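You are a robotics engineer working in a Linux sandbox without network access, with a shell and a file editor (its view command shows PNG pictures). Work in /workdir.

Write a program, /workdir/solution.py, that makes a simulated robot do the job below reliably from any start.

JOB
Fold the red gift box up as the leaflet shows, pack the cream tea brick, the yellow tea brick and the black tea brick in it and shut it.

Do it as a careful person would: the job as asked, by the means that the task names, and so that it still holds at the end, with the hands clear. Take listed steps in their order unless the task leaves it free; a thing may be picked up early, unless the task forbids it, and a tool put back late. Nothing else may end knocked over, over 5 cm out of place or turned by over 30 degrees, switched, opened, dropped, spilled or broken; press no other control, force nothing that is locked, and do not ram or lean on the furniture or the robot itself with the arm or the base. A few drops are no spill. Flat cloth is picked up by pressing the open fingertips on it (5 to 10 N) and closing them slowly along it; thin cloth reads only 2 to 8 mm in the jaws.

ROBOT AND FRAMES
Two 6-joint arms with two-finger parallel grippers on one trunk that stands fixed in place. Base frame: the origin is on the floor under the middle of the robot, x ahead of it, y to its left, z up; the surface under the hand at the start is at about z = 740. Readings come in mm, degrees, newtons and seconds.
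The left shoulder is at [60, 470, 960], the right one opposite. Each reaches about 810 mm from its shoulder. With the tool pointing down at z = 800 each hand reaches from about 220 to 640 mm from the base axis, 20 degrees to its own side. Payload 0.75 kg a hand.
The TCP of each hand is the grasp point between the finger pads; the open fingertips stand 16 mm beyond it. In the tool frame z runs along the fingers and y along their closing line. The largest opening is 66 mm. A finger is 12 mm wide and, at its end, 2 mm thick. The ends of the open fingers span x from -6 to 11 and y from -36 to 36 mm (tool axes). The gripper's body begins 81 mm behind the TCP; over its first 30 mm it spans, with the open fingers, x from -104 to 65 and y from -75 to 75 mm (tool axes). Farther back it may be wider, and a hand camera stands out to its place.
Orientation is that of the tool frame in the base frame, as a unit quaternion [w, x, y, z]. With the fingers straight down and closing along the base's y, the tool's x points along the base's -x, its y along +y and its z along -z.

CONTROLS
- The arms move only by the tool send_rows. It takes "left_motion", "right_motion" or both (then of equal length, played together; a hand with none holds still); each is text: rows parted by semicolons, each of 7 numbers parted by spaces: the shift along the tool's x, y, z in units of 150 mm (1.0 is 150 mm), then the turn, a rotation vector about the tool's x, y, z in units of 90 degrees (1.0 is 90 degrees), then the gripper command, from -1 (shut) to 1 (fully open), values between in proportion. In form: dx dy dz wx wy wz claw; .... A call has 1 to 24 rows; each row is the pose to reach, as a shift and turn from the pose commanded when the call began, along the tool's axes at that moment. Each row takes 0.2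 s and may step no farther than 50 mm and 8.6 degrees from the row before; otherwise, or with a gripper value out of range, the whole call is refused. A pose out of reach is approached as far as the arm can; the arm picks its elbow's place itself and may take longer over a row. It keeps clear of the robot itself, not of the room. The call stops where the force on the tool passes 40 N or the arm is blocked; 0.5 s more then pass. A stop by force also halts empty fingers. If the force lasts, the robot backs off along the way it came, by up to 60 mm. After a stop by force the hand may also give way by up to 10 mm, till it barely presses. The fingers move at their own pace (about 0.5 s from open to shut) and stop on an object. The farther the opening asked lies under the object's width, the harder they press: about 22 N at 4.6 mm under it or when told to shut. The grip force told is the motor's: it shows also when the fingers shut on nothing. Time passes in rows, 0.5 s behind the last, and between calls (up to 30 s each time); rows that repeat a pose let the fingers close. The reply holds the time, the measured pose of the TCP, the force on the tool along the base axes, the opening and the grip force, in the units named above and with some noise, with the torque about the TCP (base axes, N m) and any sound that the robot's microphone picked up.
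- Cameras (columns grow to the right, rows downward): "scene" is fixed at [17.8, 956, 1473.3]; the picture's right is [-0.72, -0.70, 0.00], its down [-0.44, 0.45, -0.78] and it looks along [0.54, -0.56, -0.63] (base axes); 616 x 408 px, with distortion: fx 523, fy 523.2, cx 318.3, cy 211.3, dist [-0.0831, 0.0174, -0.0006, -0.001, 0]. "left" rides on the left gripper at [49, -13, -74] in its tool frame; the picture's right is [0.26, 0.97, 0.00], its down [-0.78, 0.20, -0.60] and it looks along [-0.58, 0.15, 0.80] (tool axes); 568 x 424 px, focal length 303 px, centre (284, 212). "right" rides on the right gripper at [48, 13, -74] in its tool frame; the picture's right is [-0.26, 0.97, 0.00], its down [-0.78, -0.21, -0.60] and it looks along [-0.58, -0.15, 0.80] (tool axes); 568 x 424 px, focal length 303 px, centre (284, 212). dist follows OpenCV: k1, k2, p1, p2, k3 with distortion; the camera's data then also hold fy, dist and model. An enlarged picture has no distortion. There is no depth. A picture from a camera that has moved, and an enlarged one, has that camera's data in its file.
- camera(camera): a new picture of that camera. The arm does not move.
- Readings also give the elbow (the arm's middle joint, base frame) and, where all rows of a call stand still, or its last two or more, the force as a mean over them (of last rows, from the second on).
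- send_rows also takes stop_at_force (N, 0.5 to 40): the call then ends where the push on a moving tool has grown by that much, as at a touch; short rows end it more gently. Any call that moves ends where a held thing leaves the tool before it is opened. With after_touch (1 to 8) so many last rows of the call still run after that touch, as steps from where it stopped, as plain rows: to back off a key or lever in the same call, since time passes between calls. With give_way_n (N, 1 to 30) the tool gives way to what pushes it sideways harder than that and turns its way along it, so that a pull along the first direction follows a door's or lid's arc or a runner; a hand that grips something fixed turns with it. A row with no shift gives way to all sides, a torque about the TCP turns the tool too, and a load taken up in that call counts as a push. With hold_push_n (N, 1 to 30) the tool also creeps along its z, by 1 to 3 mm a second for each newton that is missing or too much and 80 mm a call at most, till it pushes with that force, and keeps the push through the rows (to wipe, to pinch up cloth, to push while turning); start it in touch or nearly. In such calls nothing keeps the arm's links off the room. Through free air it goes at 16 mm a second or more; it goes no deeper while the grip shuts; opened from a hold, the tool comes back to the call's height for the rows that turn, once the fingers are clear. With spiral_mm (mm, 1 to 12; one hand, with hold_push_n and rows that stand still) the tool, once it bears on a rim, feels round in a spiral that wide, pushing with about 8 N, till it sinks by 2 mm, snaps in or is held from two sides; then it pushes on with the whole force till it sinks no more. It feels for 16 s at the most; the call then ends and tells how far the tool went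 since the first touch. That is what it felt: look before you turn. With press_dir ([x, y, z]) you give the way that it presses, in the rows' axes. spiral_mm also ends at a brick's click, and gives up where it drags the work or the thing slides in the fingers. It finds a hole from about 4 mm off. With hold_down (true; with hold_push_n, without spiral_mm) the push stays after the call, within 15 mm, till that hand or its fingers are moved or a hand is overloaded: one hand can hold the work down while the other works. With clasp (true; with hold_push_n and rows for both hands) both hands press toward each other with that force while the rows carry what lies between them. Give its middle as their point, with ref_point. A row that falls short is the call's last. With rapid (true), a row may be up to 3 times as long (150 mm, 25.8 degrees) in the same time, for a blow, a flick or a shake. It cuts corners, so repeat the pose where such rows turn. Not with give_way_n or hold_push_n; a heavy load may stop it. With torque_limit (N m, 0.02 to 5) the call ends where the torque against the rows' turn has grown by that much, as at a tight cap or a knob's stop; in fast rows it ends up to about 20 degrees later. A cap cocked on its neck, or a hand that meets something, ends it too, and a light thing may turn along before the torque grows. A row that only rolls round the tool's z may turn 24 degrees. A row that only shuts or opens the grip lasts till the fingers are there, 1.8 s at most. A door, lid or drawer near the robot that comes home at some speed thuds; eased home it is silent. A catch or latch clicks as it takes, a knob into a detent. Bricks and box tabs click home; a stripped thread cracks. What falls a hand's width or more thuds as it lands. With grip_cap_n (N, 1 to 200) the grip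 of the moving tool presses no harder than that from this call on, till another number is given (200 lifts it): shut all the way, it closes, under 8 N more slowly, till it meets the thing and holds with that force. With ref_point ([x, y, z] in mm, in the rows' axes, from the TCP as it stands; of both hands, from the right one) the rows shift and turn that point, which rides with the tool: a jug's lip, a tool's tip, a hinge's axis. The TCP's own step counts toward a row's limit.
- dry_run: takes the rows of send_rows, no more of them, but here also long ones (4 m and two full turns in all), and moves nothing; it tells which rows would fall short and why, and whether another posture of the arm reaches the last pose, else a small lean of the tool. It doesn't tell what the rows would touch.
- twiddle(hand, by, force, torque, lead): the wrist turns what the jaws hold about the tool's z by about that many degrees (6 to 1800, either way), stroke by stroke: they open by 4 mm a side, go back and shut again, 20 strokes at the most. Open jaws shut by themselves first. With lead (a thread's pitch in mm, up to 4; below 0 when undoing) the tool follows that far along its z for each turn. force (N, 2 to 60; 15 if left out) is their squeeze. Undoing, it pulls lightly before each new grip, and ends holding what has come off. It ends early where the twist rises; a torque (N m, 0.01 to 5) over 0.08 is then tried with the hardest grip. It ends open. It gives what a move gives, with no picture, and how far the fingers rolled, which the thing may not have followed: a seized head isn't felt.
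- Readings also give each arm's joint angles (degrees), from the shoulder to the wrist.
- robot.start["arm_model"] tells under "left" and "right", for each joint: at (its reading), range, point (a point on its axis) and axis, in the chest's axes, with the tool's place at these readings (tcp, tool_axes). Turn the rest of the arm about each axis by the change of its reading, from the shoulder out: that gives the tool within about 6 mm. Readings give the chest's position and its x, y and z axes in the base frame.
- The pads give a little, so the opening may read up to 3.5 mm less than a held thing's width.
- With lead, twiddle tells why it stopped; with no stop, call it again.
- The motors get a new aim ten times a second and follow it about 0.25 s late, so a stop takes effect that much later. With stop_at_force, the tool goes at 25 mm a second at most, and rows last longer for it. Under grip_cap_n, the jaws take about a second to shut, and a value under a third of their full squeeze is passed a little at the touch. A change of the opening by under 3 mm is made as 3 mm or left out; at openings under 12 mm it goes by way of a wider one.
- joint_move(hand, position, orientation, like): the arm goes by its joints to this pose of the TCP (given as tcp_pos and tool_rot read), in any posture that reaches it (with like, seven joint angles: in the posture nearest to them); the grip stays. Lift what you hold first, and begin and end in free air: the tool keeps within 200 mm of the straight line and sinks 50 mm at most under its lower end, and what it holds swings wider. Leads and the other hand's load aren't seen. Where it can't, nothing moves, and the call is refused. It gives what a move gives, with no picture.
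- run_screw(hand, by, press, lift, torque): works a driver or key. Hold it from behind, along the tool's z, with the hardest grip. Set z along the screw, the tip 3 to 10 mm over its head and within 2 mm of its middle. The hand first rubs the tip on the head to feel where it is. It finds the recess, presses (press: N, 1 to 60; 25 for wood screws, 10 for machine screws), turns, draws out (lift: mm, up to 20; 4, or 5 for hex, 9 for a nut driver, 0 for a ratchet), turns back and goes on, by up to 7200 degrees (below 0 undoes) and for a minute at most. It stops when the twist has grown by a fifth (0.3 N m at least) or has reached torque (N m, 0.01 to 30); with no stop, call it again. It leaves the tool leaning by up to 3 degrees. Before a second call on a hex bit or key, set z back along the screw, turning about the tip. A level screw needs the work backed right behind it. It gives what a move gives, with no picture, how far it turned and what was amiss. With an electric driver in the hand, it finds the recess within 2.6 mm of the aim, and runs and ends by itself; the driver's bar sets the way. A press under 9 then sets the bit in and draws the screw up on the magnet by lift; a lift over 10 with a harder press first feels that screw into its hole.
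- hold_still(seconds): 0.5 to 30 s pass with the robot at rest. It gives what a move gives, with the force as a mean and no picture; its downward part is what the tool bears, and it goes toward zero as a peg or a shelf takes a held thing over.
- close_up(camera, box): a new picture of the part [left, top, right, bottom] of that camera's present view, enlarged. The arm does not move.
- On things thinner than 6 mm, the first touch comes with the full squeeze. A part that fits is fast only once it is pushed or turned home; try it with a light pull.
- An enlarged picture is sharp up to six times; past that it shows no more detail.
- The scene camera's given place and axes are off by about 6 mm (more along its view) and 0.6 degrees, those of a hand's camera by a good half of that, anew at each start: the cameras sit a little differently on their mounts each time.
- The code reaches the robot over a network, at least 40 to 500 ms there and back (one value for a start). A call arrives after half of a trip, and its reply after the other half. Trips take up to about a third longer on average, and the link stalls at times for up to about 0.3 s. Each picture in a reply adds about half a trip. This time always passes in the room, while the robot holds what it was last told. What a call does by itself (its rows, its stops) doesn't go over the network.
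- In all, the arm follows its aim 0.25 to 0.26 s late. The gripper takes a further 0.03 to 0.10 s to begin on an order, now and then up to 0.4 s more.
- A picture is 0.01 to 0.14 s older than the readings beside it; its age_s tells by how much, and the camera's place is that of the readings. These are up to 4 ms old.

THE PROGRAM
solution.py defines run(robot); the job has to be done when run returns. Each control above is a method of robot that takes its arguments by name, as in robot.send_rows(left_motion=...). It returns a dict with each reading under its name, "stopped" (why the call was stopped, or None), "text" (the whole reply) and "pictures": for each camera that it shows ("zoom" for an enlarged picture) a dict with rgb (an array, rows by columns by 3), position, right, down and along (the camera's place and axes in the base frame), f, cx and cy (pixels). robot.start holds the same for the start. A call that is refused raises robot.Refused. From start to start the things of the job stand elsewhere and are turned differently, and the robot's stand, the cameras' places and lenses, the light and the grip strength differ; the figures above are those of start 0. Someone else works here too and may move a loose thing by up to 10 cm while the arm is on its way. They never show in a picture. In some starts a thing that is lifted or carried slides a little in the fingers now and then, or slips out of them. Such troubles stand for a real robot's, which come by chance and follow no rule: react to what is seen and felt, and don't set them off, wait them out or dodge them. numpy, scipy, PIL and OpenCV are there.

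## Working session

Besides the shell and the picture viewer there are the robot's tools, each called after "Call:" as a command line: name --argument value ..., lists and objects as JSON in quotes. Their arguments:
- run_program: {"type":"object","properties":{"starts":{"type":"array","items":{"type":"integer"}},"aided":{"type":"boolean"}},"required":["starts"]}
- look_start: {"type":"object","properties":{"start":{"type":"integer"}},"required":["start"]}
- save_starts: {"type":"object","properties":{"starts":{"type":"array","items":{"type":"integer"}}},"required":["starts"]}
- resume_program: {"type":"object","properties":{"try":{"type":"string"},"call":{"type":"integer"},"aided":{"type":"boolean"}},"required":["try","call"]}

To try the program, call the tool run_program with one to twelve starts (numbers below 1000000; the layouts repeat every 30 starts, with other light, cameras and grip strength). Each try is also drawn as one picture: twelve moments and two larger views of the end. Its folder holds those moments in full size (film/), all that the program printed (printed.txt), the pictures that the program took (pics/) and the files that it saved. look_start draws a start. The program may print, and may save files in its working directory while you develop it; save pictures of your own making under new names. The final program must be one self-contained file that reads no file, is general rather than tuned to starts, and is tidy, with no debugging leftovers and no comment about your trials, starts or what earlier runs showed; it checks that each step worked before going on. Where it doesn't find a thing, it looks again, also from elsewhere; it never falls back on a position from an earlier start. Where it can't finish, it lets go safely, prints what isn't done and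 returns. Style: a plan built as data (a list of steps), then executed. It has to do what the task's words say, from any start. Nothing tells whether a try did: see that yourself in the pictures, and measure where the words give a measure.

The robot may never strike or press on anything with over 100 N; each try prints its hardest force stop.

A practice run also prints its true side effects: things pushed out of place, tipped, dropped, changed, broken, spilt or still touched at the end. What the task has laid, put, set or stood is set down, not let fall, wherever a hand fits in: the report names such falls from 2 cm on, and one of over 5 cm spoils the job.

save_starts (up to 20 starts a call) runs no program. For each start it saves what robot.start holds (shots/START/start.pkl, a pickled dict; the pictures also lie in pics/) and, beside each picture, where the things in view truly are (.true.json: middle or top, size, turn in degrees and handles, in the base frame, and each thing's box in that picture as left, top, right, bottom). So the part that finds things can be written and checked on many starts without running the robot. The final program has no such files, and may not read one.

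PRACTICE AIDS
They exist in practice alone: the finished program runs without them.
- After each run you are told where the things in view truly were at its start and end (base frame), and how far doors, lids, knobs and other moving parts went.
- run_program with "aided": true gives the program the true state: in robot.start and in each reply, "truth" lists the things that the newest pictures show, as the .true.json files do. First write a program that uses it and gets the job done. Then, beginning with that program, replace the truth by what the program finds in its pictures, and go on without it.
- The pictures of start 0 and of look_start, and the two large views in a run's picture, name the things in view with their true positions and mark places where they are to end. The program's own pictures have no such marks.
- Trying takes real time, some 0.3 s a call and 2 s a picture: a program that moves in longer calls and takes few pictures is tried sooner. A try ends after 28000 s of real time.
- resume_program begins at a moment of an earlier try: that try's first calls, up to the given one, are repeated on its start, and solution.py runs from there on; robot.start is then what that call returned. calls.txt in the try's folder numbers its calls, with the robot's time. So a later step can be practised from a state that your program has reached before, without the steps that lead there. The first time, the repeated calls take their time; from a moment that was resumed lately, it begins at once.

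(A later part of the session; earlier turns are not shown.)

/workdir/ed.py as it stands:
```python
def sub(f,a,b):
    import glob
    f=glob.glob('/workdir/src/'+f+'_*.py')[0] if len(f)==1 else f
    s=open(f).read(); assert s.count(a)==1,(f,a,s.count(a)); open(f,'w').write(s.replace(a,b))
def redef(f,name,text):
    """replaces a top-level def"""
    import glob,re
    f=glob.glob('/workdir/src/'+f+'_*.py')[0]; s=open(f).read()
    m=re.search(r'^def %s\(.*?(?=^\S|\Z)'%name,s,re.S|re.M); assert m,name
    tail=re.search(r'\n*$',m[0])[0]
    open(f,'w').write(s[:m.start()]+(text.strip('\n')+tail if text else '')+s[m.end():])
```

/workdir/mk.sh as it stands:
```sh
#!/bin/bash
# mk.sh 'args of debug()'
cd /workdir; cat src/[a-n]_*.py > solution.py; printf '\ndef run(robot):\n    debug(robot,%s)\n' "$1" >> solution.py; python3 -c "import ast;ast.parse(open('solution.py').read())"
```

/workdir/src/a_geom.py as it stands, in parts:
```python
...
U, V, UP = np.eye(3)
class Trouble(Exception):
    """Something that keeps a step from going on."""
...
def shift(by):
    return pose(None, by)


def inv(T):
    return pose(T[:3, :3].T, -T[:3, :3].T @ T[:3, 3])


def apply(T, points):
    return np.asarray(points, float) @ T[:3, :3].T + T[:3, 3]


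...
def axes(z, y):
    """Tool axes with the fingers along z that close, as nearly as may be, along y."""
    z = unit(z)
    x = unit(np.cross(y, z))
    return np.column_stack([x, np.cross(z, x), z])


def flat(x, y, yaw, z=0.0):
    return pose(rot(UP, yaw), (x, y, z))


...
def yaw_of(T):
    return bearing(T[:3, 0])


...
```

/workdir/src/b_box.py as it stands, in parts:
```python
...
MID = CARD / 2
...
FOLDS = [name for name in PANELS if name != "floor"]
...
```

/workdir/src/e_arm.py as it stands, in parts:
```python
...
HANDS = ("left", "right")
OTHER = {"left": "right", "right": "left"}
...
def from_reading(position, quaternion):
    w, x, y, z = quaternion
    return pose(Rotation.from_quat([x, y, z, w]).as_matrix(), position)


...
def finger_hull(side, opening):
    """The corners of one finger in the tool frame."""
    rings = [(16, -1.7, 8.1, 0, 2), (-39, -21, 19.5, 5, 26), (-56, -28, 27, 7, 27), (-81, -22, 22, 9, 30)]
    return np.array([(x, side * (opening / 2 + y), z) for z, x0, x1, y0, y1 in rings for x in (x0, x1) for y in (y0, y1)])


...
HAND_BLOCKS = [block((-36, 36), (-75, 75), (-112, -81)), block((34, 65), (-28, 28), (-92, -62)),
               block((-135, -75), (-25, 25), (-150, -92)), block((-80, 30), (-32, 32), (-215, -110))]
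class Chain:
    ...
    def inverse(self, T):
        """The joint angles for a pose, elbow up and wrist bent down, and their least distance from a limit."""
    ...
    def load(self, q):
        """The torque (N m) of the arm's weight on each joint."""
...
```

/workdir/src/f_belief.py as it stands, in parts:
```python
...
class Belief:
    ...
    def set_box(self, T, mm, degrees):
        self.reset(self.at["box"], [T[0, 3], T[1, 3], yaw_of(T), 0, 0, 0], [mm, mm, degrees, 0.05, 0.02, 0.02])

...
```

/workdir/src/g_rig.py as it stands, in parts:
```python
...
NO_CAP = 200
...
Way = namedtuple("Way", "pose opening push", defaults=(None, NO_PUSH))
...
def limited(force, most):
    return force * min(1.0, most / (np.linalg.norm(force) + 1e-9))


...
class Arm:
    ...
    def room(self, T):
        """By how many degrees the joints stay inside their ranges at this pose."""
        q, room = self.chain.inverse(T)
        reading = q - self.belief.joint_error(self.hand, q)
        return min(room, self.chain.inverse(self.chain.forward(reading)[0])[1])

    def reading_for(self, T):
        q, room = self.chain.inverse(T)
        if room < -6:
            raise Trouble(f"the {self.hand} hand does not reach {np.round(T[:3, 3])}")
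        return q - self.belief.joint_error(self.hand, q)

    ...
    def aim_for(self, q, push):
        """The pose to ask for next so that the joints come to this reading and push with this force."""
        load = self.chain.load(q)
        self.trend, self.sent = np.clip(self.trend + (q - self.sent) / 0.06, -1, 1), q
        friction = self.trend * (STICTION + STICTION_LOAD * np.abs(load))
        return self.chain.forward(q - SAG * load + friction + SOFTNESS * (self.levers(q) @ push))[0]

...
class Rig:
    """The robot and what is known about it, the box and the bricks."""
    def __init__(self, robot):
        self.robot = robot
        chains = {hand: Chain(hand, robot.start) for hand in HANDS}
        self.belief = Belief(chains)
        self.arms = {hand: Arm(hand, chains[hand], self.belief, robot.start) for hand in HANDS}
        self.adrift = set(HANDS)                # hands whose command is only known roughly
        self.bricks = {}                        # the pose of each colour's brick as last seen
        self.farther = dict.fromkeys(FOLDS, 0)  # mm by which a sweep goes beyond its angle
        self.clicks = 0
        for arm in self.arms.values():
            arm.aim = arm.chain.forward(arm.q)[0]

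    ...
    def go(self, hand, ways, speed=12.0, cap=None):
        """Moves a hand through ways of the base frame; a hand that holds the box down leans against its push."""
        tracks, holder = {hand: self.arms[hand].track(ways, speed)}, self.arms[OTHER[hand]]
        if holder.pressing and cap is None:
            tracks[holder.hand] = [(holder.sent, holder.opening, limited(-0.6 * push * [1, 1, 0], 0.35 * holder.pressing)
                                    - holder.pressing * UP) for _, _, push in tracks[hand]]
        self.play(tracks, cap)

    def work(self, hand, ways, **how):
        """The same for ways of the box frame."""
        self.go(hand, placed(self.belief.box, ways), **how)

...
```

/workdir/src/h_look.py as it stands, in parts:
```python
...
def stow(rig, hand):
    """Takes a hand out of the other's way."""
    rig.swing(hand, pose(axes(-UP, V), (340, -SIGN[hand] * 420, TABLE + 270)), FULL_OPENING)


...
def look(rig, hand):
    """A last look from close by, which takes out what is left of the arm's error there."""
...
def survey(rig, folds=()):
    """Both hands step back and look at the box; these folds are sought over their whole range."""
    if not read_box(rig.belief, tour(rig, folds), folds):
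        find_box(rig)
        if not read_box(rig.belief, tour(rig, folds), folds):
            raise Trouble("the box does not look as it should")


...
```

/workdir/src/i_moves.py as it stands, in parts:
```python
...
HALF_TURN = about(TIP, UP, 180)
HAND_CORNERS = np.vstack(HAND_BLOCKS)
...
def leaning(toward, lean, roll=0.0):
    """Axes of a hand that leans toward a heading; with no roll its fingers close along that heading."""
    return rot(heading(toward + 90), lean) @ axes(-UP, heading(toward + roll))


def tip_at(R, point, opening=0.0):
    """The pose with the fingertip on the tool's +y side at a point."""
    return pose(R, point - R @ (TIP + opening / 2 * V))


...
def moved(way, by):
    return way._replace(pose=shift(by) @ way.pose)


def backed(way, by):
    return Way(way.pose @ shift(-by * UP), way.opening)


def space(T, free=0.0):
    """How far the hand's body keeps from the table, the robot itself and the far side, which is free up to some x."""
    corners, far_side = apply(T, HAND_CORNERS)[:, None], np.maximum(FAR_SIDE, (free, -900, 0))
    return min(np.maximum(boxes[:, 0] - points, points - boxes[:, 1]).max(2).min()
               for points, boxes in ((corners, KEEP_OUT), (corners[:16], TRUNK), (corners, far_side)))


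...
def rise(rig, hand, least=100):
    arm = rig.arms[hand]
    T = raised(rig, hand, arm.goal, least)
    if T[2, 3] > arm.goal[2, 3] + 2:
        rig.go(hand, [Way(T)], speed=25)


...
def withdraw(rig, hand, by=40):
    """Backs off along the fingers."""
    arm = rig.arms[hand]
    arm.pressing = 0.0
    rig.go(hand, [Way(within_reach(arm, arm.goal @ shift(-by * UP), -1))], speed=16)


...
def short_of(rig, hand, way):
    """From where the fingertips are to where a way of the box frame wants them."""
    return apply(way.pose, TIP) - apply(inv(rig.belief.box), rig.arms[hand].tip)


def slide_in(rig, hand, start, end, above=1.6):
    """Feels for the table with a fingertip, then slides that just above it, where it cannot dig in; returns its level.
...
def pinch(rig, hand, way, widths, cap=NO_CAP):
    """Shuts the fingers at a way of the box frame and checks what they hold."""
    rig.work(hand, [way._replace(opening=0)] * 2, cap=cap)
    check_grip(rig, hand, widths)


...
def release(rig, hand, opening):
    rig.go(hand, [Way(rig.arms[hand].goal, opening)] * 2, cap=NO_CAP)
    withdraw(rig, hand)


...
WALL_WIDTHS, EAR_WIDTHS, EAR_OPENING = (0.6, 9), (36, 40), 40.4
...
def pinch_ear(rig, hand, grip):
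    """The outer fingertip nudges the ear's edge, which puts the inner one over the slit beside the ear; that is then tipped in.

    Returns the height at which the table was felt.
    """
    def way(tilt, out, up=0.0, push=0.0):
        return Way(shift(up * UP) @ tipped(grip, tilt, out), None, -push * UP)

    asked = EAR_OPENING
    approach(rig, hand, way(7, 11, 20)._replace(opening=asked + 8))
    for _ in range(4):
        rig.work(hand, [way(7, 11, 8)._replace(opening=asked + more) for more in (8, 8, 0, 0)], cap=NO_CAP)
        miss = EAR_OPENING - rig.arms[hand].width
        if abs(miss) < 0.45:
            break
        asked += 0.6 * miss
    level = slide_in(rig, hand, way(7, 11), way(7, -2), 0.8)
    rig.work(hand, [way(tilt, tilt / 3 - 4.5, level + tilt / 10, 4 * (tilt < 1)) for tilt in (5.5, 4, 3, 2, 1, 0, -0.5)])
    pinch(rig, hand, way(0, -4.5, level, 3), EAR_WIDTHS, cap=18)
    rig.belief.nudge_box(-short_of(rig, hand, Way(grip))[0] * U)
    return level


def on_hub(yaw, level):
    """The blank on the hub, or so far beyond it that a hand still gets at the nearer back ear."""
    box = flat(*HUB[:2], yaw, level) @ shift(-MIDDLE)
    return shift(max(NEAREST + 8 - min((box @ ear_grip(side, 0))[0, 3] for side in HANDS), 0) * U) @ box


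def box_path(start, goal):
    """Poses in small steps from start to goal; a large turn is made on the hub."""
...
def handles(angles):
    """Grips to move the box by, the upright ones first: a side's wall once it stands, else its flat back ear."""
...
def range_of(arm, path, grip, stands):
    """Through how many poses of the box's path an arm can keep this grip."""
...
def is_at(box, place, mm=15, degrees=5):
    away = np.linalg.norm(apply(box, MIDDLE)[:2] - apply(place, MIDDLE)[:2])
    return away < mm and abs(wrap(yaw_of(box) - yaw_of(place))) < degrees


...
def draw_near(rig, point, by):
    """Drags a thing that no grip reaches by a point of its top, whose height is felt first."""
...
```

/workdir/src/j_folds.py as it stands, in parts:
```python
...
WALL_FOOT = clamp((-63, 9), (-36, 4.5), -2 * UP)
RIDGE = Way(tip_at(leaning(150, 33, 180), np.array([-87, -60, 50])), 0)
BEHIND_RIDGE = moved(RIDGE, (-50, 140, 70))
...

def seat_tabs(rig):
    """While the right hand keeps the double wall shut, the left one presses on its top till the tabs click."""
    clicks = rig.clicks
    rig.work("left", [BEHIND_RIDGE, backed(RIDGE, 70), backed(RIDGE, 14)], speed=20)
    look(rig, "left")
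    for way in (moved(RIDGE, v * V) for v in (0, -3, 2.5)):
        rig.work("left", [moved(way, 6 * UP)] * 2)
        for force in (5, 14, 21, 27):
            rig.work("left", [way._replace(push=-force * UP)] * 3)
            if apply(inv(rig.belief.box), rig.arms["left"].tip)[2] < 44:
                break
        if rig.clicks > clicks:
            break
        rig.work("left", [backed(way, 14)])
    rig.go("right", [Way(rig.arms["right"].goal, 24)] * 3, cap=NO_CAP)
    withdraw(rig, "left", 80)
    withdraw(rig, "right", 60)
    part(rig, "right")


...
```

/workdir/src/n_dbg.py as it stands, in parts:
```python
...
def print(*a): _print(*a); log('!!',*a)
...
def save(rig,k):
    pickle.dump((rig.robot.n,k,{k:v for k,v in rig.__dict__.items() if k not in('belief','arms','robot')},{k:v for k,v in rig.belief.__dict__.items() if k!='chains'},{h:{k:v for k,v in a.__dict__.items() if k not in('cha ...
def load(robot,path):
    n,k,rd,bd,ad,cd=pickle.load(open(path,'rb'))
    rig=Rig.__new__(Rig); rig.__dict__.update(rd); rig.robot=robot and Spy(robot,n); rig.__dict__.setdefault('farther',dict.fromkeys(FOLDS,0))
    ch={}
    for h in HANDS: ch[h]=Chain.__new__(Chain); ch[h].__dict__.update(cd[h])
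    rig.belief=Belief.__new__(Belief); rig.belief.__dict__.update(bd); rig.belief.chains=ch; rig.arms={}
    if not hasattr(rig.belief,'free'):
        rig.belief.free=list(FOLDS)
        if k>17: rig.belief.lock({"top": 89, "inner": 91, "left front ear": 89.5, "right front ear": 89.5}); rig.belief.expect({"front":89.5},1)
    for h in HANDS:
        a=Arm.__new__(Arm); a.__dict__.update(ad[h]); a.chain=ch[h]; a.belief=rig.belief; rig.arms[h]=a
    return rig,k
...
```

Call:
run_program --starts '[75]' --aided true

```text
start 75: the program ran to its end; ended at 281 s after 187 calls; force stops 0; side effects: none; picture: runs/124_start75/film.png
truly, at the start (base frame, mm): red gift box middle [490.0, 232.0, 741.0], turned 3.0 degrees; tea brick middle [452.0, -171.0, 749.0], turned 63.0 degrees; red gift box inside top [490.0, 233.0, 743.0], turned 3.0 degrees; tea brick middle [274.0, 18.0, 749.0], turned -127.0 degrees; tea brick middle [379.0, -55.0, 749.0], turned 67.0 degrees; red gift box left side middle [366.0, 226.0, 741.0], turned to 0.0 degrees (shut 90.0, open 0.0); red gift box left back ear middle [362.0, 309.0, 741.0], turned to 0.0 degrees (shut 90.0, open 0.0); red gift box left front ear middle [370.0, 139.0, 741.0], turned to -0.0 degrees (shut 90.0, open 0.0); red gift box back wall middle [486.0, 316.0, 741.0], turned to -0.0 degrees (shut 90.0, open 0.0); red gift box front wall middle [494.0, 147.0, 741.0], turned to -0.0 degrees (shut 90.0, open 0.0); red gift box left lid wing middle [369.0, 392.0, 741.0], turned to 0.0 degrees (shut 90.0, open 0.0); red gift box wall top middle [495.0, 122.0, 741.0], turned to -0.0 degrees (shut 90.0, open 0.0); red gift box inner wall middle [496.0, 96.0, 741.0], turned to -0.0 degrees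 (shut 90.0, open 0.0); red gift box lid middle [482.0, 395.0, 741.0], turned to -0.0 degrees (shut 90.0, open 0.0); red gift box right side middle [614.0, 237.0, 741.0], turned to 0.0 degrees (shut 90.0, open 0.0); red gift box right back ear middle [610.0, 321.0, 741.0], turned to 0.0 degrees (shut 90.0, open 0.0)
truly, at the end (base frame, mm): red gift box middle [498.0, 228.0, 742.0], turned 3.0 degrees; tea brick middle [491.0, -280.0, 749.0], turned 0.0 degrees; red gift box inside top [498.0, 230.0, 743.0], turned 3.0 degrees; tea brick middle [331.0, -277.0, 749.0], turned 180.0 degrees; tea brick middle [412.0, -283.0, 749.0], turned -1.0 degrees; red gift box left back ear middle [370.0, 305.0, 742.0], turned to -0.0 degrees (shut 90.0, open 0.0); red gift box left side middle [374.0, 221.0, 742.0], turned to -0.0 degrees (shut 90.0, open 0.0); red gift box left lid wing middle [376.0, 388.0, 742.0], turned to 0.0 degrees (shut 90.0, open 0.0); red gift box back wall middle [494.0, 312.0, 742.0], turned to 0.0 degrees (shut 90.0, open 0.0); red gift box lid middle [490.0, 391.0, 742.0], turned to -0.0 degrees (shut 90.0, open 0.0); red gift box left front ear middle [379.0, 135.0, 742.0], turned to 0.0 degrees (shut 90.0, open 0.0); lid core middle [305.0, -530.0, 758.0], turned -84.0 degrees; red gift box lid flap middle [486.0, 466.0, 741.0], turned to 0.0 degrees (shut 90.0, open 0.0); red gift box front wall middle [503.0, 144.0, 742.0], turned to -0.0 degrees (shut 90.0, open 0.0); red gift box wall top middle [504.0, 118.0, 742.0], turned to 0.0 degrees (shut 90.0, open 0.0); lid core middle [305.0, -610.0, 758.0], turned -88.0 degrees
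truly, parts that move: red gift box left side turns from 90 (shut) to 0 (open) degrees: 0 at the start, 0 to 0.1 on the way, -0 at the end; red gift box left back ear turns from 90 (shut) to 0 (open) degrees: 0 at the start, 0 to 0 on the way, -0 at the end; red gift box left front ear turns from 90 (shut) to 0 (open) degrees: -0 at the start, -0 to -0 on the way, 0 at the end; red gift box back wall turns from 90 (shut) to 0 (open) degrees: -0 at the start, -0 to -0 on the way, 0 at the end; red gift box front wall turns from 90 (shut) to 0 (open) degrees: -0 at the start, -0 to -0 on the way, -0 at the end; red gift box left lid wing turns from 90 (shut) to 0 (open) degrees: 0 at the start, 0 to 0 on the way, 0 at the end; red gift box wall top turns from 90 (shut) to 0 (open) degrees: -0 at the start, -0 to -0 on the way, 0 at the end; red gift box inner wall turns from 90 (shut) to 0 (open) degrees: -0 at the start, -0 to -0 on the way, 0 at the end
calibrate the arms at the work place: the left hand does not hold what it should (opening 0 mm)
calibrate the arms at the work place: the left hand does not hold what it should (opening 3 mm)
calibrate the arms at the work place: the left hand does not hold what it should (opening 0 mm)
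```

```bash
cd /workdir && cat runs/124_start75/log.txt | cut -c1-200; awk '/== 4 /,/== 5 /' runs/124_start75/trace.txt | sed -E 's/send<//' | cut -c1-150 | head -70; awk '/== 0 /,/== 1 /' runs/124_start75/trace.txt | grep -E "^   " | head -30
```

```text
0 find the blank [38 59s/34s] box [493. 234.] 2 err [ 2.5  2.3 -1.8] -0.7 
1 lay the first brick aside [72 107s/67s] box [493. 234.] 2 err [ 2.5  2.3 -1.8] -0.7 
2 lay the second brick aside [86 127s/79s] box [493. 234.] 2 err [ 2.5  2.3 -1.8] -0.7 
3 lay the third brick aside [112 160s/100s] box [493. 234.] 2 err [ 2.5  2.3 -1.8] -0.7 
!! calibrate the arms at the work place: the left hand does not hold what it should (opening 0 mm)
!! calibrate the arms at the work place: the left hand does not hold what it should (opening 3 mm)
!! calibrate the arms at the work place: the left hand does not hold what it should (opening 0 mm)
4 calibrate the arms at the work place FAILED [187 281s/180s] box [493. 233.] 3 err [-5.   4.8 -3.4] 0.2 
== 4 calibrate the arms at the work place
113 164s swing<stow r[-183 -647 253] lag[1 -1 3] w66.1 F[1 1 -7 0] | 
114 168s swing<travel l[-136 79 101] lag[0 -1 -1] w48.1 F[3 -1 6 0] | 
115 170s travel<approach l[-136 76 24] lag[0 2 -2] w48.1 F[3 -3 5 0] | 
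116 170s take_of_box<look<approach | 
   look l 71/87 [3.3 3.3 0.6] d0.007
117 172s pinch_ear<bring l[-136 78 11] lag[0 0 -0] w40.0 F[0 1 4 0] | 
118 173s slide_in<pinch_ear l[-136 78 4] lag[1 0 -1] w40.1 F[2 -1 13 0] | 
119 174s slide_in<pinch_ear l[-135 79 4] lag[2 -1 0] w40.0 F[-8 4 3 0] | 
120 175s slide_in<pinch_ear l[-132 79 3] lag[3 -1 1] w40.0 F[-9 4 2 0] | 
121 176s slide_in<pinch_ear l[-125 79 5] lag[3 -1 0] w40.0 F[-9 5 2 0] | 
122 178s pinch_ear<bring l[-122 79 3] lag[2 -1 -3] w38.9 F[-13 7 16 0] | x=491 y=231 z=742
123 180s pinch<pinch_ear l[-119 77 3] lag[-1 1 -2] w0.0 F[8 -4 -2 0] | 
124 181s loosen<let_go r[-183 -645 257] lag[0 0 -1] w66.1 F[4 1 -1 0] | 
125 182s withdraw<back_off l[-122 80 69] lag[2 -2 3] w0.0 F[-2 2 -7 0] | 
126 184s rise<let_go l[-120 79 188] lag[1 -1 2] w0.0 F[-1 2 -7 0] | 
127 185s swing<stow r[-183 -645 257] lag[0 0 -2] w66.1 F[0 0 -1 0] | 
128 185s allows<face<tour | 
129 190s swing<face l[-75 94 220] lag[6 2 4] w65.9 F[-11 5 -4 0] | 
130 191s swing<face l[-70 97 223] lag[1 -1 1] w65.9 F[-12 4 -4 0] | 
131 191s take_of_box<tour<survey | 
132 191s allows<face<tour | 
133 194s swing<face l[-190 157 284] lag[0 0 3] w65.9 F[7 -4 7 0] | 
134 194s take_of_box<tour<survey | 
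135 197s swing<stow l[-147 194 254] lag[2 0 2] w65.9 F[-9 2 -6 0] | 
136 197s allows<face<tour | 
137 202s swing<face r[-107 -143 220] lag[1 -1 0] w66.1 F[-5 -8 -1 0] | 
138 202s take_of_box<tour<survey | 
139 202s allows<face<tour | 
140 204s swing<face r[-134 -190 267] lag[-1 0 2] w66.1 F[12 19 5 0] | 
141 204s take_of_box<tour<survey | 
   refind llrr 939/969 
   read_box llrr 937/969 
   read True 0.7s misfits []
142 209s swing<stow r[-185 -647 254] lag[-1 0 2] w66.1 F[12 2 1 0] | 
143 213s swing<travel l[-136 78 99] lag[0 0 1] w49.9 F[2 -1 6 0] | 
144 215s travel<approach l[-135 77 23] lag[-1 1 -1] w49.9 F[4 -2 5 0] | 
145 215s take_of_box<look<approach | 
   look l 76/91 [1.9 3.3 0.5] d0.009
146 218s pinch_ear<bring l[-135 78 10] lag[0 0 0] w40.9 F[1 -1 4 0] | 
147 220s pinch_ear<bring l[-135 77 10] lag[0 1 0] w39.8 F[0 -2 0 0] | 
148 221s pinch_ear<bring l[-135 78 10] lag[0 0 1] w40.9 F[-2 2 0 0] | 
149 223s pinch_ear<bring l[-135 78 10] lag[0 0 1] w39.8 F[-1 -1 0 0] | 
150 224s slide_in<pinch_ear l[-135 78 4] lag[0 0 -1] w39.8 F[1 0 14 0] | 
151 225s slide_in<pinch_ear l[-135 79 4] lag[3 -1 1] w39.8 F[-8 5 3 0] | 
152 226s slide_in<pinch_ear l[-132 79 4] lag[3 -1 1] w39.8 F[-9 5 3 0] | 
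153 227s slide_in<pinch_ear l[-124 79 5] lag[2 -1 1] w39.8 F[-9 5 3 0] | 
154 229s pinch_ear<bring l[-122 78 4] lag[2 0 -3] w38.9 F[-12 6 15 0] | x=492 y=230
155 230s pinch<pinch_ear l[-119 77 4] lag[-1 1 -3] w3.4 F[6 -3 -2 0] | x=493
156 232s loosen<let_go r[-190 -646 254] lag[2 1 2] w66.1 F[7 1 -2 0] | 
157 233s withdraw<back_off l[-121 78 69] lag[2 0 2] w0.0 F[-2 2 -8 16] | 
158 235s rise<let_go l[-121 79 188] lag[1 -1 2] w0.0 F[-1 0 -7 16] | 
159 236s swing<stow r[-190 -646 255] lag[3 2 2] w66.1 F[-5 -1 -6 0] | 
160 236s allows<face<tour | 
161 241s swing<face l[-73 96 220] lag[4 1 4] w66.1 F[-11 4 -5 0] | 
162 242s swing<face l[-69 98 222] lag[1 -1 2] w66.1 F[-10 3 -3 0] | 
163 242s take_of_box<tour<survey | 
164 242s allows<face<tour | 
165 245s swing<face l[-189 158 285] lag[-1 1 1] w66.1 F[7 -4 5 0] | 
166 245s take_of_box<tour<survey | 
167 248s swing<stow l[-145 195 255] lag[1 0 2] w66.1 F[-9 2 -6 0] | 
168 248s allows<face<tour | 
169 252s swing<face r[-106 -143 221] lag[-1 0 -0] w66.1 F[-14 -21 -6 0] | 
170 252s take_of_box<tour<survey | 
171 252s allows<face<tour | 
172 255s swing<face r[-135 -190 267] lag[-1 1 2] w66.1 F[11 20 5 0] | 
173 255s take_of_box<tour<survey | 
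   refind llrr 943/976 
   read_box llrr 941/976 
   read True 0.8s misfits []
   seek_box s 316/327 
   seek_box s 116/297 
   calibrate l 175/186 
   calibrate l 190/200 
   calibrate l 157/175 
   calibrate l 198/209 
   calibrate l 147/160 
   calibrate r 202/211 
   calibrate r 196/212 
   calibrate r 188/191 
   calibrate r 212/232 
   calibrate r 156/203 
```

```bash
cd /workdir && cat src/b_box.py | head -70; for d in runs/120_start45 runs/120_start7 runs/120_start84 runs/120_start24; do echo $d; grep -E "pinch_ear" $d/trace.txt | sed -E 's/send<//; s/<pinch_ear//; s/<bring//' | grep -E "slide_in|pinch |w3[0-9]" | awk '{a[NR]=$0} /^[0-9]+ [0-9]+s pinch /{print a[NR-2]; print a[NR-1]; print $0; print ""}' | cut -c1-130; done
```

```text
# ---------------------------------------------------------------- the box
# Box frame: origin on the table under the floor's middle, U to the right side, V to the lid.

CARD = 3.0
MID = CARD / 2


class Panel:
    """A flat piece of the blank; it turns upward about its crease, which is its outline's last edge."""

    def __init__(self, parent, outline, creases=()):
        self.parent = parent
        self.outline = np.array(outline, float)
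        a, b = self.outline[-1], self.outline[0]
        self.pivot = np.r_[(a + b) / 2, MID]
        along = unit(np.r_[b - a, 0])
        out = np.cross(UP, along)
        self.out = out * np.sign(out[:2] @ (self.outline.mean(0) - a))
        self.axis = np.cross(self.out, UP)
        self.length = float(((self.outline - a) @ self.out[:2]).max())
        self.creases = set(creases) | {len(outline) - 1}

    def edges(self):
        """Each edge's start, its run, its outward normal and whether it is a crease."""
        ring = np.c_[self.outline, np.zeros(len(self.outline))]
        runs = np.roll(ring, -1, 0) - ring
        sense = np.sign(np.cross(ring, runs)[:, 2].sum())
        return [(a, run, sense * unit(np.cross(run, UP)), k in self.creases) for k, (a, run) in enumerate(zip(ring, runs))]


def both_halves(half):
    return half + [(-x, y) for x, y in reversed(half)]


def make_panels():
    panels = {
        "floor": Panel(None, both_halves([(101.5, -61.5), (101.5, 61.5)]), (0, 1, 2)),
        "front": Panel("floor", both_halves([(102.2, -61.5), (102.2, -106.5)]), (1,)),
        "top": Panel("front", both_halves([(98.6, -106.5), (98.5, -113.3)]), (1,)),
        "inner": Panel("top", both_halves([(98.5, -113.3), (95.7, -156.8), (73, -156.8), (71.3, -159.8),
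                                           (40.2, -159.8), (38.5, -156.8)])),
        "back": Panel("floor", both_halves([(101, 61.5), (101, 106.5)]), (1,)),
        "lid": Panel("back", both_halves([(97.3, 106.5), (97.3, 219.5)]), (0, 1, 2)),
        "flap": Panel("lid", both_halves([(91.6, 219.5), (80.5, 255.7)])),
    }
    for name, s in (("right", 1), ("left", -1)):
        def mirrored(points):
            return [(s * x, y) for x, y in points]
        panels[name + " side"] = Panel(
            "floor", mirrored([(101.5, -58.2), (146, -58.2), (146, 58.2), (101.5, 58.2)]), (0, 2))
        panels[name + " front ear"] = Panel(
            name + " side", mirrored([(104.6, -58.2), (104.6, -117.1), (134.4, -117.1), (144.2, -97.2), (144.2, -58.2)]))
        panels[name + " back ear"] = Panel(
            name + " side", mirrored([(104.6, 58.2), (104.6, 110), (134.4, 110), (144.2, 90.2), (144.2, 58.2)]))
        panels[name + " wing"] = Panel(
            "lid", mirrored([(97.3, 112.6), (102.7, 112.8), (112.4, 119), (121.8, 131), (133.6, 152.3),
                             (133.6, 197.5), (97.3, 212.8)]))
    return panels


PANELS = make_panels()
FOLDS = [name for name in PANELS if name != "floor"]
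MIDDLE = np.array([0.0, 48.0, 0.0])             # of the whole blank


def panel_poses(angles):
    """For each panel, the motion from its place in the flat blank to its place at these fold angles."""
    poses = {}
runs/120_start45
109 157s slide_in l[-127 80 3] lag[5 -2 2] w40.0 F[-7 4 5 1] | 
110 159s pinch_ear l[-122 79 0] lag[2 -1 -0] w39.6 F[-12 6 12 0] | x=493 z=742
111 160s pinch l[-121 79 0] lag[2 -1 -0] w38.5 F[4 -1 -2 16] | x=494

172 257s slide_in l[-130 77 5] lag[1 1 1] w40.7 F[-12 -9 5 1] | 
173 258s slide_in l[-123 77 6] lag[1 1 0] w40.7 F[-10 -9 3 0] | y=-6
175 262s pinch l[-120 79 2] lag[0 -1 -1] w38.5 F[10 7 -3 16] | ls=-1 y=-9

201 299s slide_in r[123 77 5] lag[-1 1 -0] w40.0 F[10 -7 3 0] | y=-11
202 302s pinch_ear<start_side r[120 78 2] lag[-1 0 -1] w39.8 F[10 -9 8 0] | y=-8
203 303s pinch r[120 78 2] lag[0 0 -0] w38.5 F[-10 8 -2 16] | x=358

runs/120_start7
104 191s slide_in l[-129 78 5] lag[0 0 -0] w40.1 F[-2 -9 -6 0] | 
105 192s slide_in l[-123 79 4] lag[1 -1 0] w40.1 F[-2 -8 -7 0] | x=449 z=742
107 196s pinch l[-119 78 1] lag[-1 0 1] w38.8 F[1 1 7 16] | x=452 y=177

169 320s slide_in l[-129 78 5] lag[0 0 0] w40.5 F[-7 -7 3 0] | 
170 321s slide_in l[-123 78 5] lag[1 0 0] w40.5 F[-8 -7 4 0] | y=2
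172 325s pinch l[-121 78 2] lag[2 0 -0] w38.4 F[10 8 -4 16] | x=357 y=0

198 372s slide_in r[124 78 4] lag[-2 0 0] w40.1 F[10 -7 5 0] | 
199 375s pinch_ear<start_side r[121 78 2] lag[-1 0 -0] w39.8 F[11 -7 8 0] | y=1
200 376s pinch r[121 77 2] lag[-1 1 -0] w38.4 F[-6 5 -3 16] | x=356

runs/120_start84
237 324s slide_in l[130 79 5] lag[-1 -1 1] w40.0 F[10 -8 -8 0] | 
238 325s slide_in l[123 78 6] lag[-1 0 0] w40.0 F[11 -8 -7 0] | x=284 z=742
240 328s pinch l[119 79 2] lag[1 -1 -0] w38.4 F[-8 7 4 17] | x=280 y=60

269 374s slide_in l[-125 79 2] lag[2 -1 1] w40.0 F[-5 16 4 0] | 
270 376s pinch_ear l[-121 79 -0] lag[1 -1 -0] w39.9 F[-6 17 9 0] | x=439 y=-33
271 377s pinch l[-120 78 -0] lag[1 0 -0] w38.6 F[ 5 -10 -3 16] | x=440

331 464s slide_in l[-131 77 5] lag[2 1 1] w40.6 F[-10 -9 4 0] | 
332 464s slide_in l[-125 77 6] lag[2 1 1] w40.6 F[-11 -9 4 0] | 
334 467s pinch l[-120 79 2] lag[1 -1 0] w38.4 F[10 6 -2 17] | x=371 y=0

361 506s slide_in r[124 78 3] lag[-1 0 1] w40.0 F[10 -8 3 0] | y=0
362 508s pinch_ear<start_side r[121 77 -2] lag[-1 1 1] w39.8 F[11 -9 8 0] | x=370 y=2
363 509s pinch r[120 77 -2] lag[-1 1 1] w38.5 F[-11 8 -4 16] | y=3

runs/120_start24
156 229s slide_in l[128 77 5] lag[0 1 1] w40.1 F[11 -9 -7 0] | 
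157 230s slide_in l[122 78 5] lag[0 0 1] w40.1 F[10 -9 -8 0] | x=284 z=742
159 233s pinch l[120 79 2] lag[0 -1 -0] w38.4 F[-6 7 6 18] | x=281 y=60 yaw=11

187 275s slide_in r[-122 77 4] lag[0 1 0] w40.1 F[-9 -10 3 0] | x=434 y=-40
188 277s pinch_ear r[-120 78 1] lag[1 0 -0] w39.8 F[-10 -11 6 0] | x=436
189 278s pinch r[-120 78 1] lag[0 0 -0] w38.8 F[11 11 -2 17] | x=437

216 322s slide_in l[-124 78 3] lag[2 0 0] w40.1 F[-13 4 3 0] | 
217 324s pinch_ear l[-122 78 -1] lag[2 0 0] w39.4 F[-15 4 8 0] | x=353 y=-38 yaw=-40
218 325s pinch l[-121 78 -1] lag[1 0 0] w38.8 F[11 -3 -5 16] | x=354

277 414s slide_in l[-131 76 4] lag[2 2 1] w40.5 F[-10 -9 3 0] | 
278 415s slide_in l[-125 77 5] lag[2 1 1] w40.5 F[-10 -9 4 0] | 
280 418s pinch l[-121 78 2] lag[1 0 0] w38.4 F[8 6 -3 18] | yaw=-91

305 455s slide_in r[130 78 4] lag[-1 0 1] w40.5 F[9 -8 3 0] | 
306 456s slide_in r[123 78 4] lag[-1 0 1] w40.5 F[9 -8 5 0] | y=-2
308 459s pinch r[120 79 2] lag[-1 -1 -0] w38.4 F[-10 7 -3 17] | y=1
```

```bash
cd /workdir && python3 -c "
from PIL import Image
a=Image.open('runs/124_start75/ov_0116l.jpg'); b=Image.open('runs/124_start75/ov_0145l.jpg')
im=Image.new('RGB',(a.width*2,a.height)); im.paste(a,(0,0)); im.paste(b,(a.width,0)); im=im.resize((int(im.width*1.4),int(im.height*1.4)),Image.LANCZOS); im.save('tmp/a.png')"
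```

```text
(no output)
```

View /workdir/tmp/a.png

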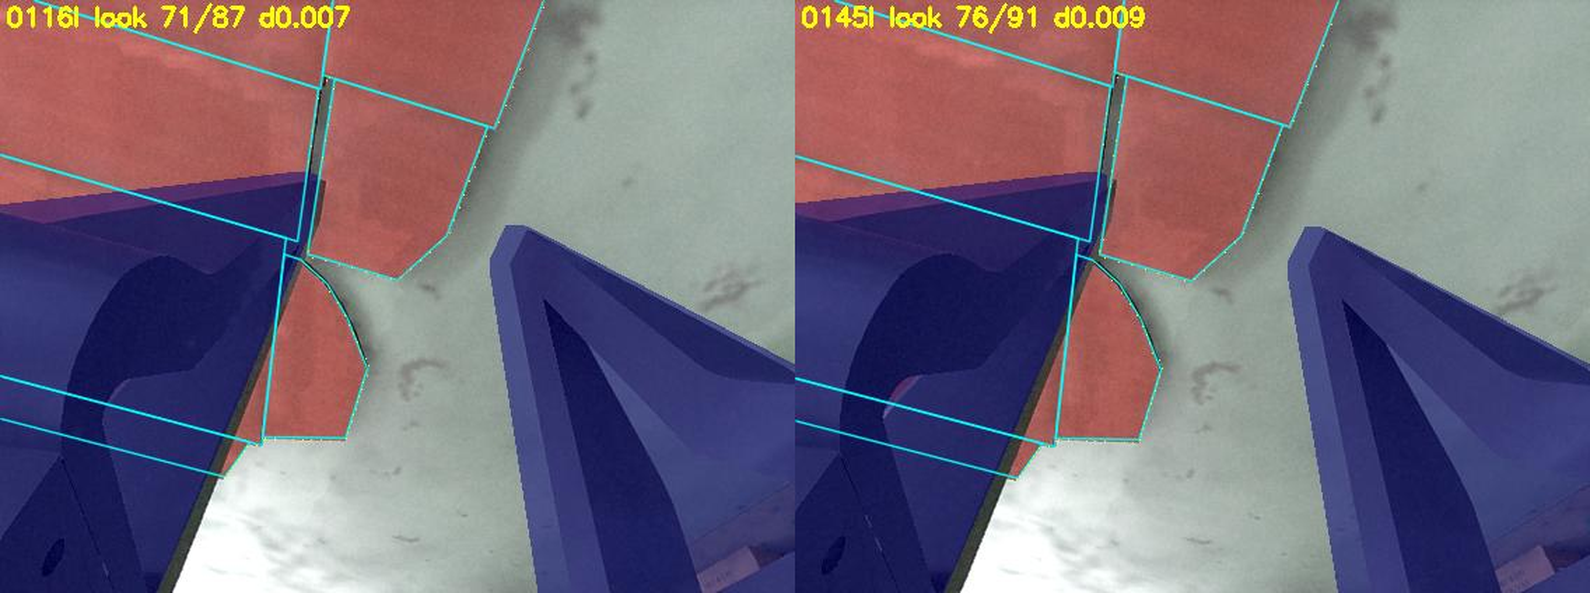

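```bash
cd /workdir && cat ed.py; cat src/[a-k]_*.py > tmp/lib.py; cat > tmp/ridge.py <<'E'
import pickle,sys
sys.path.insert(0,'/workdir/tmp')
from lib import *
import glob
st=pickle.load(open(sorted(glob.glob('/workdir/shots/*/start.pkl'))[0],'rb'))
class R: start=st
rig=Rig(R)
box=flat(402,32,0,740)
right=box@tip_at(axes(-UP,V),np.array([0,-58.3,7]))
from scipy.spatial import ConvexHull
def cloud(T,op):
    pts=[]
    for part in [finger_hull(1,op),finger_hull(-1,op)]+HAND_BLOCKS:
        P=apply(T,part); w=np.random.RandomState(0).dirichlet(np.ones(len(P))*.12,1500); pts.append(w@P); pts.append(P)
    return np.vstack(pts)
from scipy.spatial import cKDTree
for name,Rt in (('r',right),('r-half',right@HALF_TURN)):
    print(name,rig.arms['right'].chain.inverse(Rt)[0].round())
    tree=cKDTree(cloud(Rt,9))
    for toward,lean,roll in [(150,33,180),(140,33,180),(130,33,180),(140,33,190),(150,28,180),(150,33,200),(150,33,160),(150,33,210),(135,35,200),(120,33,180)]:
        T=box@tip_at(leaning(toward,lean,roll),np.array([-87,-60,50]))
        a=rig.arms['left']; q=a.reading_for(T); A=a.aim_for(q,-27*UP)
        c=apply(A,HAND_CORNERS)
        print('  ',toward,lean,roll,'space %.0f aim %.0f'%(space(T),space(A)),'minx',c[:16][c[:16,0].argmin()].round(),c[c[:,0].argmin()].round(),'room %.0f'%a.room(T),'hands %.0f'%tree.query(cloud(T,0))[0].min())
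T=from_reading([297.7,-37.1,804.8],[0.25,0.87,0.389,0.171]); c=apply(T,HAND_CORNERS); print(c.round()[np.argsort(c[:,0])[:6]])
E
python3 tmp/ridge.py
```

```text
def sub(f,a,b):
    import glob
    f=glob.glob('/workdir/src/'+f+'_*.py')[0] if len(f)==1 else f
    s=open(f).read(); assert s.count(a)==1,(f,a,s.count(a)); open(f,'w').write(s.replace(a,b))
def redef(f,name,text):
    """replaces a top-level def"""
    import glob,re
    f=glob.glob('/workdir/src/'+f+'_*.py')[0]; s=open(f).read()
    m=re.search(r'^def %s\(.*?(?=^\S|\Z)'%name,s,re.S|re.M); assert m,name
    tail=re.search(r'\n*$',m[0])[0]
    open(f,'w').write(s[:m.start()]+(text.strip('\n')+tail if text else '')+s[m.end():])
r [52. 57. 55.  0. 68. 52.]
   150 33 180 space 6 aim -5 minx [175.  15. 829.] [139. -20. 938.] room 24 hands 25
   140 33 180 space 13 aim 10 minx [185.  35. 848.] [140. -57. 905.] room 17 hands 22
   130 33 180 space 22 aim 17 minx [197.  56. 848.] [136. -26. 906.] room 11 hands 19
   140 33 190 space 10 aim 1 minx [181.  21. 836.] [150.  -4. 950.] room 17 hands 21
   150 28 180 space 11 aim 6 minx [181.   8. 843.] [154. -31. 953.] room 28 hands 20
   150 33 200 space 7 aim 3 minx [178. -17. 857.] [159. -38. 974.] room 24 hands 26
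   150 33 160 space 7 aim -3 minx [183.  39. 844.] [121. -53. 881.] room 24 hands 26
   150 33 210 space 11 aim 9 minx [185. -31. 857.] [174. -46. 975.] room 24 hands 27
   135 35 200 space 11 aim 9 minx [184.  21. 853.] [157.   8. 969.] room 12 hands 20
   120 33 180 space 32 aim 21 minx [211.  76. 848.] [138.   5. 906.] room 7 hands 12
r-half [  53.   56.   57.    0.   67. -127.]
   150 33 180 space 6 aim -3 minx [176.  12. 832.] [140. -23. 941.] room 24 hands 0
   140 33 180 space 13 aim 10 minx [185.  35. 848.] [140. -57. 905.] room 17 hands 0
   130 33 180 space 22 aim 17 minx [197.  56. 848.] [136. -26. 906.] room 11 hands 0
   140 33 190 space 10 aim 1 minx [181.  21. 836.] [150.  -4. 950.] room 17 hands 0
   150 28 180 space 11 aim 6 minx [181.   8. 843.] [154. -31. 953.] room 28 hands 0
   150 33 200 space 7 aim 3 minx [178. -17. 857.] [159. -38. 974.] room 24 hands 1
   150 33 160 space 7 aim -3 minx [183.  39. 844.] [121. -53. 881.] room 24 hands 0
   150 33 210 space 11 aim 9 minx [185. -31. 857.] [174. -46. 975.] room 24 hands 0
   135 35 200 space 11 aim 9 minx [184.  21. 853.] [157.   8. 969.] room 12 hands 0
   120 33 180 space 32 aim 21 minx [211.  76. 848.] [138.   5. 906.] room 7 hands 1
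[[ 122.  -15.  954.]
 [ 123.  -80.  899.]
 [ 151.  -98.  852.]
 [ 152. -109.  928.]
 [ 160.  -51.  990.]
 [ 161.  -35.  905.]]
```

```bash
cd /workdir && python3 - <<'E'
from ed import *
sub('j','leaning(150, 33, 180), np.array([-87, -60, 50])','leaning(140, 33, 180), np.array([-87, -60, 50])')
redef('j','seat_tabs','''
def press_ridge(rig, way, clicks):
    """Presses harder and harder till so many clicks have been heard, the fingertips slip off or the arm can do no more."""
    rig.work("left", [moved(way, 6 * UP)] * 2)
    with suppress(Shortfall):
        for force in (5, 14, 21, 27):
            rig.work("left", [way._replace(push=-force * UP)] * 3)
            if rig.clicks >= clicks or apply(inv(rig.belief.box), rig.arms["left"].tip)[2] < 44:
                return


def seat_tabs(rig):
    """While the right hand keeps the double wall shut, the left one presses on its top till the tabs click."""
    clicks = max(rig.clicks + 1, 2)
    rig.work("left", [BEHIND_RIDGE, backed(RIDGE, 70), backed(RIDGE, 14)], speed=20)
    look(rig, "left")
    for way in (moved(RIDGE, v * V) for v in (0, -3, 2.5)):
        press_ridge(rig, way, clicks)
        if rig.clicks >= clicks:
            break
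        rig.work("left", [backed(way, 14)])
    rig.go("right", [Way(rig.arms["right"].goal, 24)] * 3, cap=NO_CAP)
    withdraw(rig, "left", 80)
    withdraw(rig, "right", 60)
    part(rig, "right")
''')
sub('i','''    level = slide_in(rig, hand, way(7, 11), way(7, -2), 0.8)
    rig.work(hand, [way(tilt, tilt / 3 - 4.5, level + tilt / 10, 4 * (tilt < 1)) for tilt in (5.5, 4, 3, 2, 1, 0, -0.5)])
    pinch(rig, hand, way(0, -4.5, level, 3), EAR_WIDTHS, cap=18)
''','''    level = slide_in(rig, hand, way(7, 11), way(7, -4), 0.8)
    out = -6.5 - min(abs(short_of(rig, hand, way(7, -4))[0]), 4)
    rig.work(hand, [way(tilt, out + tilt / 3, level + tilt / 10, 4 * (tilt < 1)) for tilt in (7, 5.5, 4, 3, 2, 1, 0, -0.5)])
    pinch(rig, hand, way(0, out, level, 3), EAR_WIDTHS, cap=18)
''')
E
head -40 src/a_geom.py; grep -n "class Trouble" -A8 src/*.py
```

```text
"""Folds the red gift box, packs the three tea bricks and shuts the lid.

The arms are soft and read some degrees off, so both are first calibrated on the flat blank, and a hand looks at
the box again just before it touches it. PLAN, at the end of the file, lists the steps; each is checked in pictures.
"""
import re
from collections import namedtuple
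from copy import copy
from functools import partial
from itertools import product

import cv2
import numpy as np
from scipy import linalg
from scipy.spatial.transform import Rotation

U, V, UP = np.eye(3)


class Trouble(Exception):
    """Something that keeps a step from going on."""


class Shortfall(Trouble):
    """The robot did not take a hand all the way that was asked."""


# ---------------------------------------------------------------- rigid poses

def unit(v):
    v = np.asarray(v, float)
    return v / np.linalg.norm(v)


def rot(axis, degrees):
    return cv2.Rodrigues(unit(axis) * np.radians(degrees))[0]


def spin(axis, degrees):
    """A turn about the x (0), y (1) or z (2) axis."""
src/a_geom.py:20:class Trouble(Exception):
src/a_geom.py-21-    """Something that keeps a step from going on."""
src/a_geom.py-22-
src/a_geom.py-23-
src/a_geom.py-24-class Shortfall(Trouble):
src/a_geom.py-25-    """The robot did not take a hand all the way that was asked."""
src/a_geom.py-26-
src/a_geom.py-27-
src/a_geom.py-28-# ---------------------------------------------------------------- rigid poses
```

```bash
cd /workdir && python3 - <<'E'
from ed import *
sub('a','from collections import namedtuple\n','from collections import Counter, namedtuple\nfrom contextlib import suppress\n')
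sub('g','''        self.clicks = 0
''','''        self.misses = Counter()                 # how often each grip on the box has failed since one last held
        self.clicks = 0
''')
redef('i','bring','''
def pull(rig, hand, stands, grip, path):
    """Takes the box by a grip and slides it along a path."""
    stow(rig, OTHER[hand])
    (pinch_edge if stands else pinch_ear)(rig, hand, grip)
    path, lift = [rig.belief.box] + path[1:], shift((3 if stands else 7) * UP)
    rig.go(hand, [Way(lift @ box @ grip) for box in path] + [Way(shift(UP) @ path[-1] @ grip)], speed=16)
    rig.belief.set_box(path[-1], 3, 2)
    release(rig, hand, rig.arms[hand].width + (16 if stands else 4))
    rise(rig, hand)


def bring(rig, place):
    """Slides and turns the box to a place, in as many pulls as the arms' reach calls for; a grip that failed counts less."""
    belief = rig.belief
    for _ in range(8):
        if is_at(belief.box, place):
            return
        path = box_path(belief.box, shift(belief.table * UP) @ place)
        grips = [(hand, stands, grip) for stands, grip in handles(belief.angles) for hand in HANDS]
        ranges = [range_of(rig.arms[hand], path, grip, stands) for hand, stands, grip in grips] or [0]
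        best = max(range(len(ranges)), key=lambda k: ranges[k] * 0.7 ** rig.misses[k])
        to_hub = (on_hub(yaw_of(belief.box), belief.table) - belief.box)[:3, 3]
        if ranges[best] < min(4 if np.linalg.norm(to_hub) < 30 else 12, len(path)):
            draw_near(rig, apply(belief.box, MID * UP), limited(to_hub, 130))
        else:
            rig.misses[best] += 1
            pull(rig, *grips[best], path[:ranges[best]])
        rig.misses.clear()
        survey(rig)
    raise Trouble("the box does not come to its place")
''')
sub('n',"rig.__dict__.setdefault('farther',dict.fromkeys(FOLDS,0))","rig.__dict__.setdefault('farther',dict.fromkeys(FOLDS,0)); rig.__dict__.setdefault('misses',Counter())")
E
./mk.sh 'stop=7,tries=3'
```

```text
(no output)
```

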